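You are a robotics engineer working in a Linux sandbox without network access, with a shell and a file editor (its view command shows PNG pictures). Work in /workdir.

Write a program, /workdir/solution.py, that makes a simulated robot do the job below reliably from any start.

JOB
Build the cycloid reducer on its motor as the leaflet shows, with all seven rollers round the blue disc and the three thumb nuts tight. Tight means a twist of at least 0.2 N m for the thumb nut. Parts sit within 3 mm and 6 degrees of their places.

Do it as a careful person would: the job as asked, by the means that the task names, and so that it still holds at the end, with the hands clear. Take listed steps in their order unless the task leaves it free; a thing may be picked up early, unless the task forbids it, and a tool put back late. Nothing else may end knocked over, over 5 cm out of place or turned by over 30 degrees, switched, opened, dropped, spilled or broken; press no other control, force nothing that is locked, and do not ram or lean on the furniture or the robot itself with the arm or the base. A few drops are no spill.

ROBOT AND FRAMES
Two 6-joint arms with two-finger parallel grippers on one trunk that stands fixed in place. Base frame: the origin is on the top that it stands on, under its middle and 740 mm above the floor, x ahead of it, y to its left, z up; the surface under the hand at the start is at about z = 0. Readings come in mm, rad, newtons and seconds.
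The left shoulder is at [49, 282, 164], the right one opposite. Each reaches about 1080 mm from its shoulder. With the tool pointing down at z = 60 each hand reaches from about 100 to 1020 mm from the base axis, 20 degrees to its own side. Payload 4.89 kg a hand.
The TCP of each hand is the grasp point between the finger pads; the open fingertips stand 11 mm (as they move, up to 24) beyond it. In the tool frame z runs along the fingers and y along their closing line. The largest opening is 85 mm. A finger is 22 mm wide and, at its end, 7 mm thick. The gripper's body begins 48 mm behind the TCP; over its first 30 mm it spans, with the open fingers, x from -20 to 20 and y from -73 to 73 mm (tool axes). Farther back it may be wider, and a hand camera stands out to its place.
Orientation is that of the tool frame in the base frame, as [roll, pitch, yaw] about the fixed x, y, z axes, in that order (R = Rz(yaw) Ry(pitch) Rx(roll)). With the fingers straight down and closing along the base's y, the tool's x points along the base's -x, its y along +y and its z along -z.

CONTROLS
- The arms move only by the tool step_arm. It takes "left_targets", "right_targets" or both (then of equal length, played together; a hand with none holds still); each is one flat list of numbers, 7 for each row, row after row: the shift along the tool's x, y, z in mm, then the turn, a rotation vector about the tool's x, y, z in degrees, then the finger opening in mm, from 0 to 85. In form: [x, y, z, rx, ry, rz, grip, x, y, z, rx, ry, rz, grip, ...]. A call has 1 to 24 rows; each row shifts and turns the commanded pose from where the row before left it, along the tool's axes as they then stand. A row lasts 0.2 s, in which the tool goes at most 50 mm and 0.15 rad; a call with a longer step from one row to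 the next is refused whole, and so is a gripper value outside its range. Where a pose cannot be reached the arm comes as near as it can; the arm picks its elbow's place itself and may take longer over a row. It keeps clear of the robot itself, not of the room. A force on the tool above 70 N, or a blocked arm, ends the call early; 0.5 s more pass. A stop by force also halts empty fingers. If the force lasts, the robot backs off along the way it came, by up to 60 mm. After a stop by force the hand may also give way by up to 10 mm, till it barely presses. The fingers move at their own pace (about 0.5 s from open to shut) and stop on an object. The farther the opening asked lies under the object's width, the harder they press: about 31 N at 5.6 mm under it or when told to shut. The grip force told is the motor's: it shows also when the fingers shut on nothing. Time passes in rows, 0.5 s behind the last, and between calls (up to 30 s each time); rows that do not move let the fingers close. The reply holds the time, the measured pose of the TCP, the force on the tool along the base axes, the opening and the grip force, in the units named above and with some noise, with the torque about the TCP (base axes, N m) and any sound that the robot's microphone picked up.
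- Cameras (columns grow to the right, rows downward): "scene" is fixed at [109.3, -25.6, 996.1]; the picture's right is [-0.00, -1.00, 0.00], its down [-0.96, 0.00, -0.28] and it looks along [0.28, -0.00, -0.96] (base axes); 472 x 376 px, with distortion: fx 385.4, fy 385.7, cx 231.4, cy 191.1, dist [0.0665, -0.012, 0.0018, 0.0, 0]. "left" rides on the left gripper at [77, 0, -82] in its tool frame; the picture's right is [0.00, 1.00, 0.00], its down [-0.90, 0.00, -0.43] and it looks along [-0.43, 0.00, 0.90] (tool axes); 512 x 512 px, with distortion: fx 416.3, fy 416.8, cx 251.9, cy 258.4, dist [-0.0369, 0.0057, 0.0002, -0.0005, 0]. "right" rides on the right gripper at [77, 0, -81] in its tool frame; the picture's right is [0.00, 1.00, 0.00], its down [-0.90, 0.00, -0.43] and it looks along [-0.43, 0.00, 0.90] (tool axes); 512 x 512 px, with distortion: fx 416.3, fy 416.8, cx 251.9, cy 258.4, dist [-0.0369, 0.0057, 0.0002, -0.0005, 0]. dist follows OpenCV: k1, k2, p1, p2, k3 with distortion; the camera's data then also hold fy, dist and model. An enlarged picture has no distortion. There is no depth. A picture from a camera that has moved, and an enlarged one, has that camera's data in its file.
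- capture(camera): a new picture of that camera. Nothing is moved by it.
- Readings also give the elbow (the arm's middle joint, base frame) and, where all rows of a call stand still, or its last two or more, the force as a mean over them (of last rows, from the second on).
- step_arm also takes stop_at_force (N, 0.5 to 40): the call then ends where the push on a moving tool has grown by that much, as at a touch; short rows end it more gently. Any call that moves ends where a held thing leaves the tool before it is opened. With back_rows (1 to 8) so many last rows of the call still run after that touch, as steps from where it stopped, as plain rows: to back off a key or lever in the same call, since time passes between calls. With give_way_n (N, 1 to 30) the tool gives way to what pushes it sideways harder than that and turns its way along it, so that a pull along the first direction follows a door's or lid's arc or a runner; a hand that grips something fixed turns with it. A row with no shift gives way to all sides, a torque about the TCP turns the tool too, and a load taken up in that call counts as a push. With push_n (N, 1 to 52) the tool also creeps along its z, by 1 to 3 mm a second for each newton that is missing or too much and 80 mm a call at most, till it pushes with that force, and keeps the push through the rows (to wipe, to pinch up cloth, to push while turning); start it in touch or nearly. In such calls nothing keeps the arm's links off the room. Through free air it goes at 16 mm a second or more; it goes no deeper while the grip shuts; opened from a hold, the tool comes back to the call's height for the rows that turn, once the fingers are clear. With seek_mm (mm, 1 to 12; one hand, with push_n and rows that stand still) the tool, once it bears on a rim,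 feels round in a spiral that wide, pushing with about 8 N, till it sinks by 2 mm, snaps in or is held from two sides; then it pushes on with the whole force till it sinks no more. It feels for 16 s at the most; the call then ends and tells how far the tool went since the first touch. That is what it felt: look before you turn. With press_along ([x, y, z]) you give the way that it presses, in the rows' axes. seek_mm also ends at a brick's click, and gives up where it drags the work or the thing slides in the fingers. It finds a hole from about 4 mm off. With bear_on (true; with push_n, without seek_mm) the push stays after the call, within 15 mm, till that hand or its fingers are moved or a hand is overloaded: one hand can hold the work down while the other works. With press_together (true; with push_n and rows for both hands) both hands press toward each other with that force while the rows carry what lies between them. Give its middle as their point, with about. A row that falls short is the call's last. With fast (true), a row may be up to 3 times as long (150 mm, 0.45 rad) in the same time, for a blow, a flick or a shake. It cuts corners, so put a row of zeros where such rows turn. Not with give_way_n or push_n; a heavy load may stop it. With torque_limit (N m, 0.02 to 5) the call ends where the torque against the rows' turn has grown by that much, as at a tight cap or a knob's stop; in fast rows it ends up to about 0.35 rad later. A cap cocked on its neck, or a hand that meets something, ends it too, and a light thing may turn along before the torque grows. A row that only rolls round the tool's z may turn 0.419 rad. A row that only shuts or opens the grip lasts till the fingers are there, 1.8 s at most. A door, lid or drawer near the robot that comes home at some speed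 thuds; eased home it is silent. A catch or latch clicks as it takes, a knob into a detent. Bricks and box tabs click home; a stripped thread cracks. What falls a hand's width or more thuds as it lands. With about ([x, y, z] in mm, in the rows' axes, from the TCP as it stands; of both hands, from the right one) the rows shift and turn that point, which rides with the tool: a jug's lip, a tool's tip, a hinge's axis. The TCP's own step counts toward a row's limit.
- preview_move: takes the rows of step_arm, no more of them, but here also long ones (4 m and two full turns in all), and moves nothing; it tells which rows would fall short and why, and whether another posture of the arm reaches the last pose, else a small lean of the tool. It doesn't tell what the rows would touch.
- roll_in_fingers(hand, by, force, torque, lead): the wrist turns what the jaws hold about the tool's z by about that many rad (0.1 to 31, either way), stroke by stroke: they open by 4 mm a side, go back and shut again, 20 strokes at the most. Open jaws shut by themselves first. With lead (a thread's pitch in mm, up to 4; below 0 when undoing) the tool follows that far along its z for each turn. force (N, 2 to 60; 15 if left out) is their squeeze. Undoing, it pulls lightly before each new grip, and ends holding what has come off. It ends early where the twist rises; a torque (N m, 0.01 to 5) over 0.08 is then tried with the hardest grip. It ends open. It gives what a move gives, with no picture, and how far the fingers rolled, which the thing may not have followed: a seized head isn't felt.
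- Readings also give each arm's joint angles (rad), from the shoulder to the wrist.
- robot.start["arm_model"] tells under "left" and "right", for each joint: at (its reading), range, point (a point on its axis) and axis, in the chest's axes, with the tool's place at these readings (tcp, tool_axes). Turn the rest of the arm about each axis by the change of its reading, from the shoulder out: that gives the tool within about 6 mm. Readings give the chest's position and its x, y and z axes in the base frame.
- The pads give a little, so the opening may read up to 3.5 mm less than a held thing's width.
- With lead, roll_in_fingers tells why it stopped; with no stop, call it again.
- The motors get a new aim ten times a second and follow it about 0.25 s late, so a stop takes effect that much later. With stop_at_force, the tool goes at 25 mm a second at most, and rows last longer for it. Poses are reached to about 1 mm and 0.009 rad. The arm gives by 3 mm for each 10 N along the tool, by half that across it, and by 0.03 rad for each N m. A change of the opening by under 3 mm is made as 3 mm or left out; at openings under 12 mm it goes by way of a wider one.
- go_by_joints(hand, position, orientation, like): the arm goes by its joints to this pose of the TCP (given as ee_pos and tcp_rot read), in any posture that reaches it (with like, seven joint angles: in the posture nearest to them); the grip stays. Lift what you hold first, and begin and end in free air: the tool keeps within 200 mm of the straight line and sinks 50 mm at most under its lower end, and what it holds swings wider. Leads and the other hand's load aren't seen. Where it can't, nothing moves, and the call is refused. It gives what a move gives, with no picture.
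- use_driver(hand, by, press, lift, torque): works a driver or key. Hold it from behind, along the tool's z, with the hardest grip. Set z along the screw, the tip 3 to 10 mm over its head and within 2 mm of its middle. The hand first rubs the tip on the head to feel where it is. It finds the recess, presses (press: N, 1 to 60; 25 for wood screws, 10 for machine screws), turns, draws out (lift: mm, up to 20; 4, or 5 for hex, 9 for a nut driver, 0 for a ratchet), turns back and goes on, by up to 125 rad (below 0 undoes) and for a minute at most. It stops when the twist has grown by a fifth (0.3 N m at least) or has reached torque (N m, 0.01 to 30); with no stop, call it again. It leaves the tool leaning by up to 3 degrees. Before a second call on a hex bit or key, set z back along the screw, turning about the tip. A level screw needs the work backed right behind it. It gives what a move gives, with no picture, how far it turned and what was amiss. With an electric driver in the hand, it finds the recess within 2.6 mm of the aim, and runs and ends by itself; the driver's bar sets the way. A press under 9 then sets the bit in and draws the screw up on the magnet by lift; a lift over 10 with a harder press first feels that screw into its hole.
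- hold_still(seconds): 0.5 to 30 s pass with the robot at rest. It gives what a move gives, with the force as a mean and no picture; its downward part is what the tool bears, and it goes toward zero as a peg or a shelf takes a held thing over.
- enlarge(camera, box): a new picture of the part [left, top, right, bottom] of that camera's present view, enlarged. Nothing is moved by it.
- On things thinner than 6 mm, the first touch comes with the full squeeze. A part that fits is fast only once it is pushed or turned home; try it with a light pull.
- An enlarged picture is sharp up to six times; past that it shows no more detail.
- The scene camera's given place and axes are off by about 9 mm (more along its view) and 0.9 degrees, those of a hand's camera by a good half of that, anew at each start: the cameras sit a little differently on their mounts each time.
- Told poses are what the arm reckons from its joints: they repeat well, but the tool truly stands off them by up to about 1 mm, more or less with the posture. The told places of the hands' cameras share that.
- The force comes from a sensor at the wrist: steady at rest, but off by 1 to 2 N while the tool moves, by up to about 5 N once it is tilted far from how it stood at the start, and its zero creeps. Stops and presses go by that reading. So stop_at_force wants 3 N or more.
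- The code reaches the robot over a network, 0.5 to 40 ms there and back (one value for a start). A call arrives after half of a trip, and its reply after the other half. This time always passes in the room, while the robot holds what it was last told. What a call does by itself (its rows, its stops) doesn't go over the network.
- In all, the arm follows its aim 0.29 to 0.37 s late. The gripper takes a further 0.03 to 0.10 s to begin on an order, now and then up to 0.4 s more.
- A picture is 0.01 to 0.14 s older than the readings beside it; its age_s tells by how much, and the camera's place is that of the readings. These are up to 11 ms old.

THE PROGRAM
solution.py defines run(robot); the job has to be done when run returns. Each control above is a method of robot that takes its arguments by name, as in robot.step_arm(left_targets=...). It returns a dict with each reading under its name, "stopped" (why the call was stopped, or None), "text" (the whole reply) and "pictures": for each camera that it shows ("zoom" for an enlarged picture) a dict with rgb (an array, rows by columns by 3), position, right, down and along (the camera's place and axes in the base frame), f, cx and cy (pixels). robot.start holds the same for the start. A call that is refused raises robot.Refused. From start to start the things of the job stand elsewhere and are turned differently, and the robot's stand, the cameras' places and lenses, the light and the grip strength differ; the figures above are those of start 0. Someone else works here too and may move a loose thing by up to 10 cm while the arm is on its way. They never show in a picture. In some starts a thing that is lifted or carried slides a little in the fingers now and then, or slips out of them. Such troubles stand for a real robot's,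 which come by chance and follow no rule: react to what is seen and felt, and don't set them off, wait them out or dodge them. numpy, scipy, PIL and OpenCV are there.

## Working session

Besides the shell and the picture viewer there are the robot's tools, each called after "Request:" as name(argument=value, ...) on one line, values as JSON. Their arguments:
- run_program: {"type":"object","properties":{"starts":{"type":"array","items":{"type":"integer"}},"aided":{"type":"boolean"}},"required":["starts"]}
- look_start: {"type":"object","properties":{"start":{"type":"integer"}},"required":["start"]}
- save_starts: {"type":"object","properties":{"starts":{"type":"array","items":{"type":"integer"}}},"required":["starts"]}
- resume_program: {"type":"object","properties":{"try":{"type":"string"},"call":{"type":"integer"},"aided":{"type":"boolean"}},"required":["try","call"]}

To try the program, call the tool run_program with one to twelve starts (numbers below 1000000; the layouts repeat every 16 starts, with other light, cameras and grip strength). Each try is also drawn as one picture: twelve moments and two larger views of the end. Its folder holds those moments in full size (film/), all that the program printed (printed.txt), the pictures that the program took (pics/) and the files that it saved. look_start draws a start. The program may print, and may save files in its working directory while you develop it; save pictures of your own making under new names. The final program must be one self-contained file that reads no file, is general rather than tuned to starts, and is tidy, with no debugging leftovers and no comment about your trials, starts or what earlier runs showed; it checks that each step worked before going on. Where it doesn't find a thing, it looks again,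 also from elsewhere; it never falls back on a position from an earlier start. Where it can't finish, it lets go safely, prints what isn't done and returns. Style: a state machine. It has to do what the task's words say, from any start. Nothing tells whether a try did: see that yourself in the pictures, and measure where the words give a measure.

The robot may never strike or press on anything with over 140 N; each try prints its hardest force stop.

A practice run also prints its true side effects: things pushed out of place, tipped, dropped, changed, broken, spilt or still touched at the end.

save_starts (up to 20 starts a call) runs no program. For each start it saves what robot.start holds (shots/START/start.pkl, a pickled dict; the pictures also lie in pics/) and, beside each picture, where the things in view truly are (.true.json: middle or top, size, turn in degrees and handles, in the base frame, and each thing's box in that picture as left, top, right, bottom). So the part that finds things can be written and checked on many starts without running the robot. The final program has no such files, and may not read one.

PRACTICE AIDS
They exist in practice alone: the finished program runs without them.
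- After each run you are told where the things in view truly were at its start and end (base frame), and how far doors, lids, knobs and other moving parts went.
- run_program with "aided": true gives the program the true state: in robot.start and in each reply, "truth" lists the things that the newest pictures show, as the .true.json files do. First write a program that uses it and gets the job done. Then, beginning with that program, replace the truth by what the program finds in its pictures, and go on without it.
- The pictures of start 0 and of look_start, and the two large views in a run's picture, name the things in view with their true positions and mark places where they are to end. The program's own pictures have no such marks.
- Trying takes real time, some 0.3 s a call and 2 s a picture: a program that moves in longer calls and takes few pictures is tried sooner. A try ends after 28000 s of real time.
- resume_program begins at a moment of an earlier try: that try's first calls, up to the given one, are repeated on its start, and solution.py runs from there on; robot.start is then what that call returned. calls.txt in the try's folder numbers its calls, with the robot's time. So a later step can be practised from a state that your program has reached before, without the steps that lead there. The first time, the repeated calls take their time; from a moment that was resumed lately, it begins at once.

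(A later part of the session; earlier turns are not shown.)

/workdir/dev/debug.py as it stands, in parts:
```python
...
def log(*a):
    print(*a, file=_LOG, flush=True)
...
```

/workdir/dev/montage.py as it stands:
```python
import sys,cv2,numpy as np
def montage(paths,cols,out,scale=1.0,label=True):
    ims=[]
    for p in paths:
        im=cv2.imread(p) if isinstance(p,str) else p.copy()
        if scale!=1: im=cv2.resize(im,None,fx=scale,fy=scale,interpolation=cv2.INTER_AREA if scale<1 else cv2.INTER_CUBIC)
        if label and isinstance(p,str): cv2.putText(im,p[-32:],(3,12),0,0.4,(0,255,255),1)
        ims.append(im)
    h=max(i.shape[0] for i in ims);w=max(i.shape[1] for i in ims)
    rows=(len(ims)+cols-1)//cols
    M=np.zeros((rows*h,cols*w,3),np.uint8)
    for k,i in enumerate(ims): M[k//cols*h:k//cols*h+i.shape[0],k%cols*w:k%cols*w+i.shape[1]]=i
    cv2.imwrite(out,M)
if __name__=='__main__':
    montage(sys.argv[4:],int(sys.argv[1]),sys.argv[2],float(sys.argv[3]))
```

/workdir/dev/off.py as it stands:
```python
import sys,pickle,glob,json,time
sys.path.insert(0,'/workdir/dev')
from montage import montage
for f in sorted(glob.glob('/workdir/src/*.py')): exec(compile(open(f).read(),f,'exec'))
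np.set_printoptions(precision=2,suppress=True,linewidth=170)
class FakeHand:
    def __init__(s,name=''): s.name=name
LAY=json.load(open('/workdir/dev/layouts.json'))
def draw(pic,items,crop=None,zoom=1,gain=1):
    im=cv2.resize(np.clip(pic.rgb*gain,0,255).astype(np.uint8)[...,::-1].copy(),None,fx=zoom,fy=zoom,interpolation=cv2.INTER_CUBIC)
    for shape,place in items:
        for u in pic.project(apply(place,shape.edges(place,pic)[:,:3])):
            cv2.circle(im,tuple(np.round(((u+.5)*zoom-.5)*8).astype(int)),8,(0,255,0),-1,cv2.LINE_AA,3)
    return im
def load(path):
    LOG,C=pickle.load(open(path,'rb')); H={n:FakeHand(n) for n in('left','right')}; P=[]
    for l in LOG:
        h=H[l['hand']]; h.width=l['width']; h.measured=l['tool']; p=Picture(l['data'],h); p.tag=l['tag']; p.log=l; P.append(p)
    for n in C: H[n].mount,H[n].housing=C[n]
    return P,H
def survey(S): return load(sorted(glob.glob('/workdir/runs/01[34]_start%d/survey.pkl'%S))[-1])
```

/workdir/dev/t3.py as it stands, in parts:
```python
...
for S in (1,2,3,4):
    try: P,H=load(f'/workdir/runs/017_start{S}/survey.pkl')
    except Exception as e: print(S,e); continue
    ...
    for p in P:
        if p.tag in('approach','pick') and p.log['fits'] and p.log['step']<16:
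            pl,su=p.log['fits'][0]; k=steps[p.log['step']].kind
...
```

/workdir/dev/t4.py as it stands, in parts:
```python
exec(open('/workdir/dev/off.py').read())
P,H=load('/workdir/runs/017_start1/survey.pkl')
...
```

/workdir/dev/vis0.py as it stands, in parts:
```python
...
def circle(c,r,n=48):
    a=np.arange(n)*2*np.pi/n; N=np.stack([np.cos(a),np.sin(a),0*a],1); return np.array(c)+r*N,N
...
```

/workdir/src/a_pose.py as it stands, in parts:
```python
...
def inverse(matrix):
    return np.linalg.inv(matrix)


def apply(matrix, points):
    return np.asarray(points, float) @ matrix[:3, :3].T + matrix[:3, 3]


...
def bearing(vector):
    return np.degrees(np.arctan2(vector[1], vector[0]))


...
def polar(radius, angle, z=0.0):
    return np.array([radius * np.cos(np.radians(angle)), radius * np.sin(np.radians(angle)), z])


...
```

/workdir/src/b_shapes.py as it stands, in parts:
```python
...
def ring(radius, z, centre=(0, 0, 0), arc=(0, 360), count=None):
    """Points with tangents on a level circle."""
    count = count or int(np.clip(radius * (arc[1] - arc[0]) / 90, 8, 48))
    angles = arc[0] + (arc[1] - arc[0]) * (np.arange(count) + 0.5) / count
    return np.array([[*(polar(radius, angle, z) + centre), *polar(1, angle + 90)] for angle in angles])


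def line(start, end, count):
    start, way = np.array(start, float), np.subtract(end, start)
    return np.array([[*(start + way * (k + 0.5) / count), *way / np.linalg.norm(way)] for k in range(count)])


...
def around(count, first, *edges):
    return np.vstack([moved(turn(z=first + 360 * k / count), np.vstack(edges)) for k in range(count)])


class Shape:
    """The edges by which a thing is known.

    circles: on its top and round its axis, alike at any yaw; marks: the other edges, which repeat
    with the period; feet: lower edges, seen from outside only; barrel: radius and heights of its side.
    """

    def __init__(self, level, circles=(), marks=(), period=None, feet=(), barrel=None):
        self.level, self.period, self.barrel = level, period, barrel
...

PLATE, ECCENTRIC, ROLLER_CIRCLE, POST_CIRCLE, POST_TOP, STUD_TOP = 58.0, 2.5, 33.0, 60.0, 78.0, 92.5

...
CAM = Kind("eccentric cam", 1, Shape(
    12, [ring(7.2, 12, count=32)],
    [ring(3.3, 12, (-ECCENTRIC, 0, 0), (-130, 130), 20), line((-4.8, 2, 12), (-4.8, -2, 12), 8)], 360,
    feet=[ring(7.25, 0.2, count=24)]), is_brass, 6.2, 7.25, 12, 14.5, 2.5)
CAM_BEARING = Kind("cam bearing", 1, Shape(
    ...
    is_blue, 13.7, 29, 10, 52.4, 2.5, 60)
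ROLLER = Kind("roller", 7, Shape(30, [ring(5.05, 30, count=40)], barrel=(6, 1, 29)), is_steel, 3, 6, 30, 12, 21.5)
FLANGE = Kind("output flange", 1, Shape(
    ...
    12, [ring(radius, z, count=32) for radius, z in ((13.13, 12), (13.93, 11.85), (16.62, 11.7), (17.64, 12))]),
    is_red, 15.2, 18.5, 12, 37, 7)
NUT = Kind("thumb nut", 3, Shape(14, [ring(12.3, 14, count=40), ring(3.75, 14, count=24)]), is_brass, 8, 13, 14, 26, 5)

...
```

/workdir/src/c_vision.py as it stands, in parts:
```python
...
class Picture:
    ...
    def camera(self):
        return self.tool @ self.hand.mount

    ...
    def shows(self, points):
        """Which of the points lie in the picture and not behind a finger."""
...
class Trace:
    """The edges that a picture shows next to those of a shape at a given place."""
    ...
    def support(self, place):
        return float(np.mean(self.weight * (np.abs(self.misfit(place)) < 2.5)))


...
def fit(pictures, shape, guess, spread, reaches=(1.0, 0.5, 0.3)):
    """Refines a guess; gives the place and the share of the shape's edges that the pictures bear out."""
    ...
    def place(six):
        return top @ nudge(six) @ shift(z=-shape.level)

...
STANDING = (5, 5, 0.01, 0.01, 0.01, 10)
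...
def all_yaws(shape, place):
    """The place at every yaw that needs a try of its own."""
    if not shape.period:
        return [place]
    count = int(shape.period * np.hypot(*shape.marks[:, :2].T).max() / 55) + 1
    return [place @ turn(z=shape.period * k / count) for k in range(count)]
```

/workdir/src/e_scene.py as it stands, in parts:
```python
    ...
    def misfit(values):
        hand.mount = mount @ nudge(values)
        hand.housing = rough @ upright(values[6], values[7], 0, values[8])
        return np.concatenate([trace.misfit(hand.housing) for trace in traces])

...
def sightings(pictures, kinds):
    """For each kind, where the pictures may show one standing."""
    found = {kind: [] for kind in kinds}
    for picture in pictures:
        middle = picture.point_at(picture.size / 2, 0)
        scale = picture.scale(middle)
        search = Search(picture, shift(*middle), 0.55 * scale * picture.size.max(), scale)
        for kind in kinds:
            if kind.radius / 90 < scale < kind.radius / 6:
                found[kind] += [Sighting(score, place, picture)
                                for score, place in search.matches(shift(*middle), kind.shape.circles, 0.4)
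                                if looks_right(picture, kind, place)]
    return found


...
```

View /workdir/dev/m1.png

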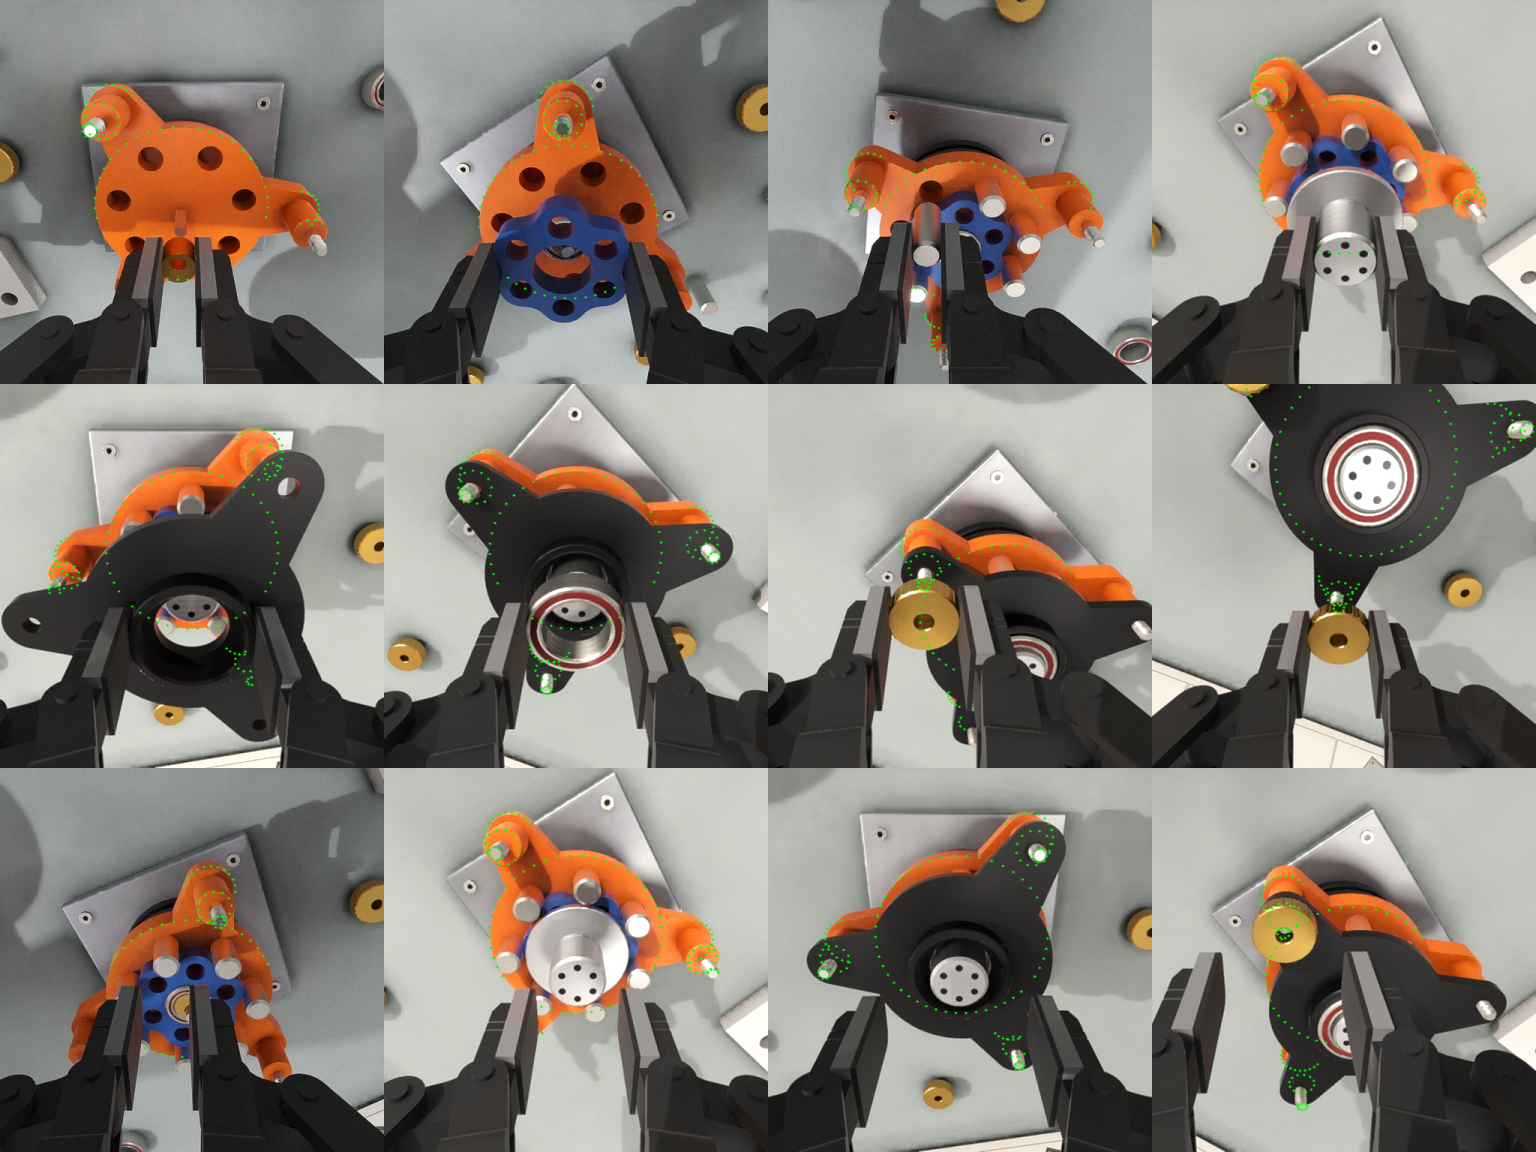

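```bash
cd /workdir && python3 - <<'E'
s=open('src/b_shapes.py').read()
old=s[s.index("class Shape:"):s.index("PLATE, ECCENTRIC")]
new='''def trefoil(body, tip, root, z):
    """The outline of a round plate with three arms that end round the posts."""
    foot = polar(body, np.degrees(np.arcsin(root / body)), z)
    way = foot - (POST_CIRCLE, 0, z)
    angle = bearing(way) - np.degrees(np.arccos(tip / np.linalg.norm(way)))
    end = polar(tip, angle, z) + (POST_CIRCLE, 0, 0)
    return around(3, 90, ring(body, z, arc=(bearing(foot) + 3, 117 - bearing(foot)), count=16),
                  ring(tip, z, (POST_CIRCLE, 0, 0), (-angle, angle), 10),
                  line(end, foot, 7), line(foot * (1, -1, 1), end * (1, -1, 1), 7))


class Shape:
    """The edges by which a thing is known.

    circles: on its top and round its axis, alike at any yaw; marks: other edges of its top, which repeat
    with the period; walls: the upper edges of sides of that depth, which show only as the thing's outline;
    barrel: radius and heights of its round side; hint: edges to look for first, if not the circles.
    """

    def __init__(self, level, circles=(), marks=(), period=None, walls=(), depth=0.0, barrel=None, hint=()):
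        self.level, self.period, self.depth, self.barrel = level, period, depth, barrel
        self.top, self.walls, self.hint = (np.vstack([np.zeros((0, 6)), *edges])
                                           for edges in ([*circles, *marks], walls, hint or circles))
        self.extent = np.hypot(*np.vstack([self.top, self.walls])[:, :2].T).max()

    def edges(self, place, picture):
        """Those that the picture should show of the thing at that place."""
        eye = apply(inverse(place), picture.camera[:3, 3])
        facing = (np.cross(self.walls[:, 3:], (0, 0, 1)) * (eye - self.walls[:, :3])).sum(1) > 0
        edges = [self.walls - np.outer(facing, (0, 0, self.depth, 0, 0, 0)), self.top]
        if self.barrel and np.hypot(*eye[:2]) > 0.25 * np.linalg.norm(eye):
            radius, low, high = self.barrel
            for sign in (1, -1):
                angle = bearing(eye) + sign * np.degrees(np.arccos(min(1, radius / np.hypot(*eye[:2]))))
                edges.append(line(polar(radius, angle, low), polar(radius, angle, high), int((high - low) / 2)))
        edges = np.vstack(edges)
        return edges[picture.shows(apply(place, edges[:, :3]))]


'''
s=s.replace(old,new)
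s=s.replace('''    12, [ring(7.2, 12, count=32)],
''','''    12, [ring(7.25, 12, count=32)],
''').replace("feet=[ring(7.25, 0.2, count=24)])","walls=[ring(7.25, 12, count=24)], depth=11.8)")
s=s.replace("ring(5.05, 30, count=40)], barrel=(6, 1, 29))","ring(4.82, 30, count=40)], barrel=(6, 1, 29), hint=[ring(5.05, 30, count=40)])")
s=s.replace("ring(12.3, 14","ring(12.33, 14").replace("12, 37, 7)","12, 37, 5)")
s=s.replace('''    """Points with tangents on a level circle."""
    count = count or int(np.clip(radius * (arc[1] - arc[0]) / 90, 8, 48))
    angles = arc[0] + (arc[1] - arc[0]) * (np.arange(count) + 0.5) / count
    return np.array([[*(polar(radius, angle, z) + centre), *polar(1, angle + 90)] for angle in angles])''','''    """Points with tangents on a level circle; the arc runs backward round a hole."""
    span = arc[1] - arc[0]
    count = count or int(np.clip(radius * span / 90, 8, 48))
    angles = arc[0] + span * (np.arange(count) + 0.5) / count
    return np.array([[*(polar(radius, angle, z) + centre), *polar(np.sign(span), angle + 90)] for angle in angles])''')
open('src/b_shapes.py','w').write(s)
s=open('src/c_vision.py').read()
s=s.replace("shape.period * np.hypot(*shape.marks[:, :2].T).max() / 55","shape.period * shape.extent / 60")
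open('src/c_vision.py','w').write(s)
s=open('src/e_scene.py').read()
s=s.replace("kind.shape.circles","kind.shape.hint")
open('src/e_scene.py','w').write(s)
E
cat > dev/t5.py <<'E'
exec(open('/workdir/dev/off.py').read())
from scipy import optimize
cov=[];hou=[]
for S in (1,2):
    P,H=load(f'/workdir/runs/017_start{S}/survey.pkl')
    cov+=[(p,p.log['fits'][0][0]) for p in P if p.tag in('approach','pick') and p.log['step']==11 and p.log['fits']]
    hou+=[(p,H[p.hand.name].housing) for p in P if p.tag=='survey' and 120<p.tool[2,3]<260 and p.focal<1200]
def pfit(data,make,x0,free):
    x=np.array(x0,float); pl=[d[1] for d in data]
    for reach in (2,1.2,.7,.4,.3):
        sh=make(x)
        if free: pl=[fit([p],sh,q,STANDING,(reach,))[0] for (p,_),q in zip(data,pl)]
        T=[Trace(p,sh,q,reach) for (p,_),q in zip(data,pl)]
        masks=[]
        for (p,_),q in zip(data,pl):
            sv=p.shows; p.shows=lambda P:np.ones(len(P),bool); e=sh.edges(q,p); del p.shows; masks.append(p.shows(apply(q,e[:,:3])))
        def res(x):
            s2=make(x); out=[]
            for t,q,m in zip(T,pl,masks):
                p=t.picture; p.shows=lambda P:np.ones(len(P),bool); t.points=s2.edges(q,p)[m][:,:3]; del p.shows; out.append(t.misfit(q)*t.weight)
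            return np.concatenate(out)
        x=optimize.least_squares(res,x,loss='cauchy',f_scale=1+2*reach).x; print(x)
    sh=make(x); print([round(Trace(p,sh,q,.3).support(q),2) for (p,_),q in zip(data,pl)])
    return [draw(p,[(sh,q)]) for (p,_),q in zip(data,pl)]
a=pfit(cov,lambda x:Shape(6,walls=[trefoil(x[0],x[1],x[2],6),around(3,90,ring(x[3],6,(60,0,0),(360,0),10))],depth=x[4]),(42.5,12,15.6,3.4,6),True)
b=pfit(hou,lambda x:Shape(58,walls=[trefoil(x[0],x[1],x[2],58)],depth=x[3]),(45,11,15,10),False)
montage(a[:3]+b[2:5],3,'/workdir/dev/m1.png',1)
E
python3 dev/t5.py
```

```text
[41.84 11.07 15.84  3.55  7.12]
[41.84 10.92 15.83  3.48  7.01]
[41.86 10.9  15.83  3.44  6.82]
[41.88 10.91 15.89  3.44  6.63]
[41.89 10.91 15.9   3.44  6.5 ]
[0.86, 0.92, 0.89, 0.9, 0.8, 0.88]
[44.98 10.96 15.23 13.92]
[44.98 10.97 15.22 13.99]
[44.98 10.98 15.22 13.97]
[44.98 10.98 15.21 13.97]
[44.99 10.97 15.21 13.98]
[0.89, 0.87, 0.86, 0.85, 0.85, 0.89, 0.91, 0.87, 0.87, 0.88, 0.92, 0.87, 0.86, 0.88, 0.87, 0.89, 0.9, 0.87, 0.87, 0.84]
```

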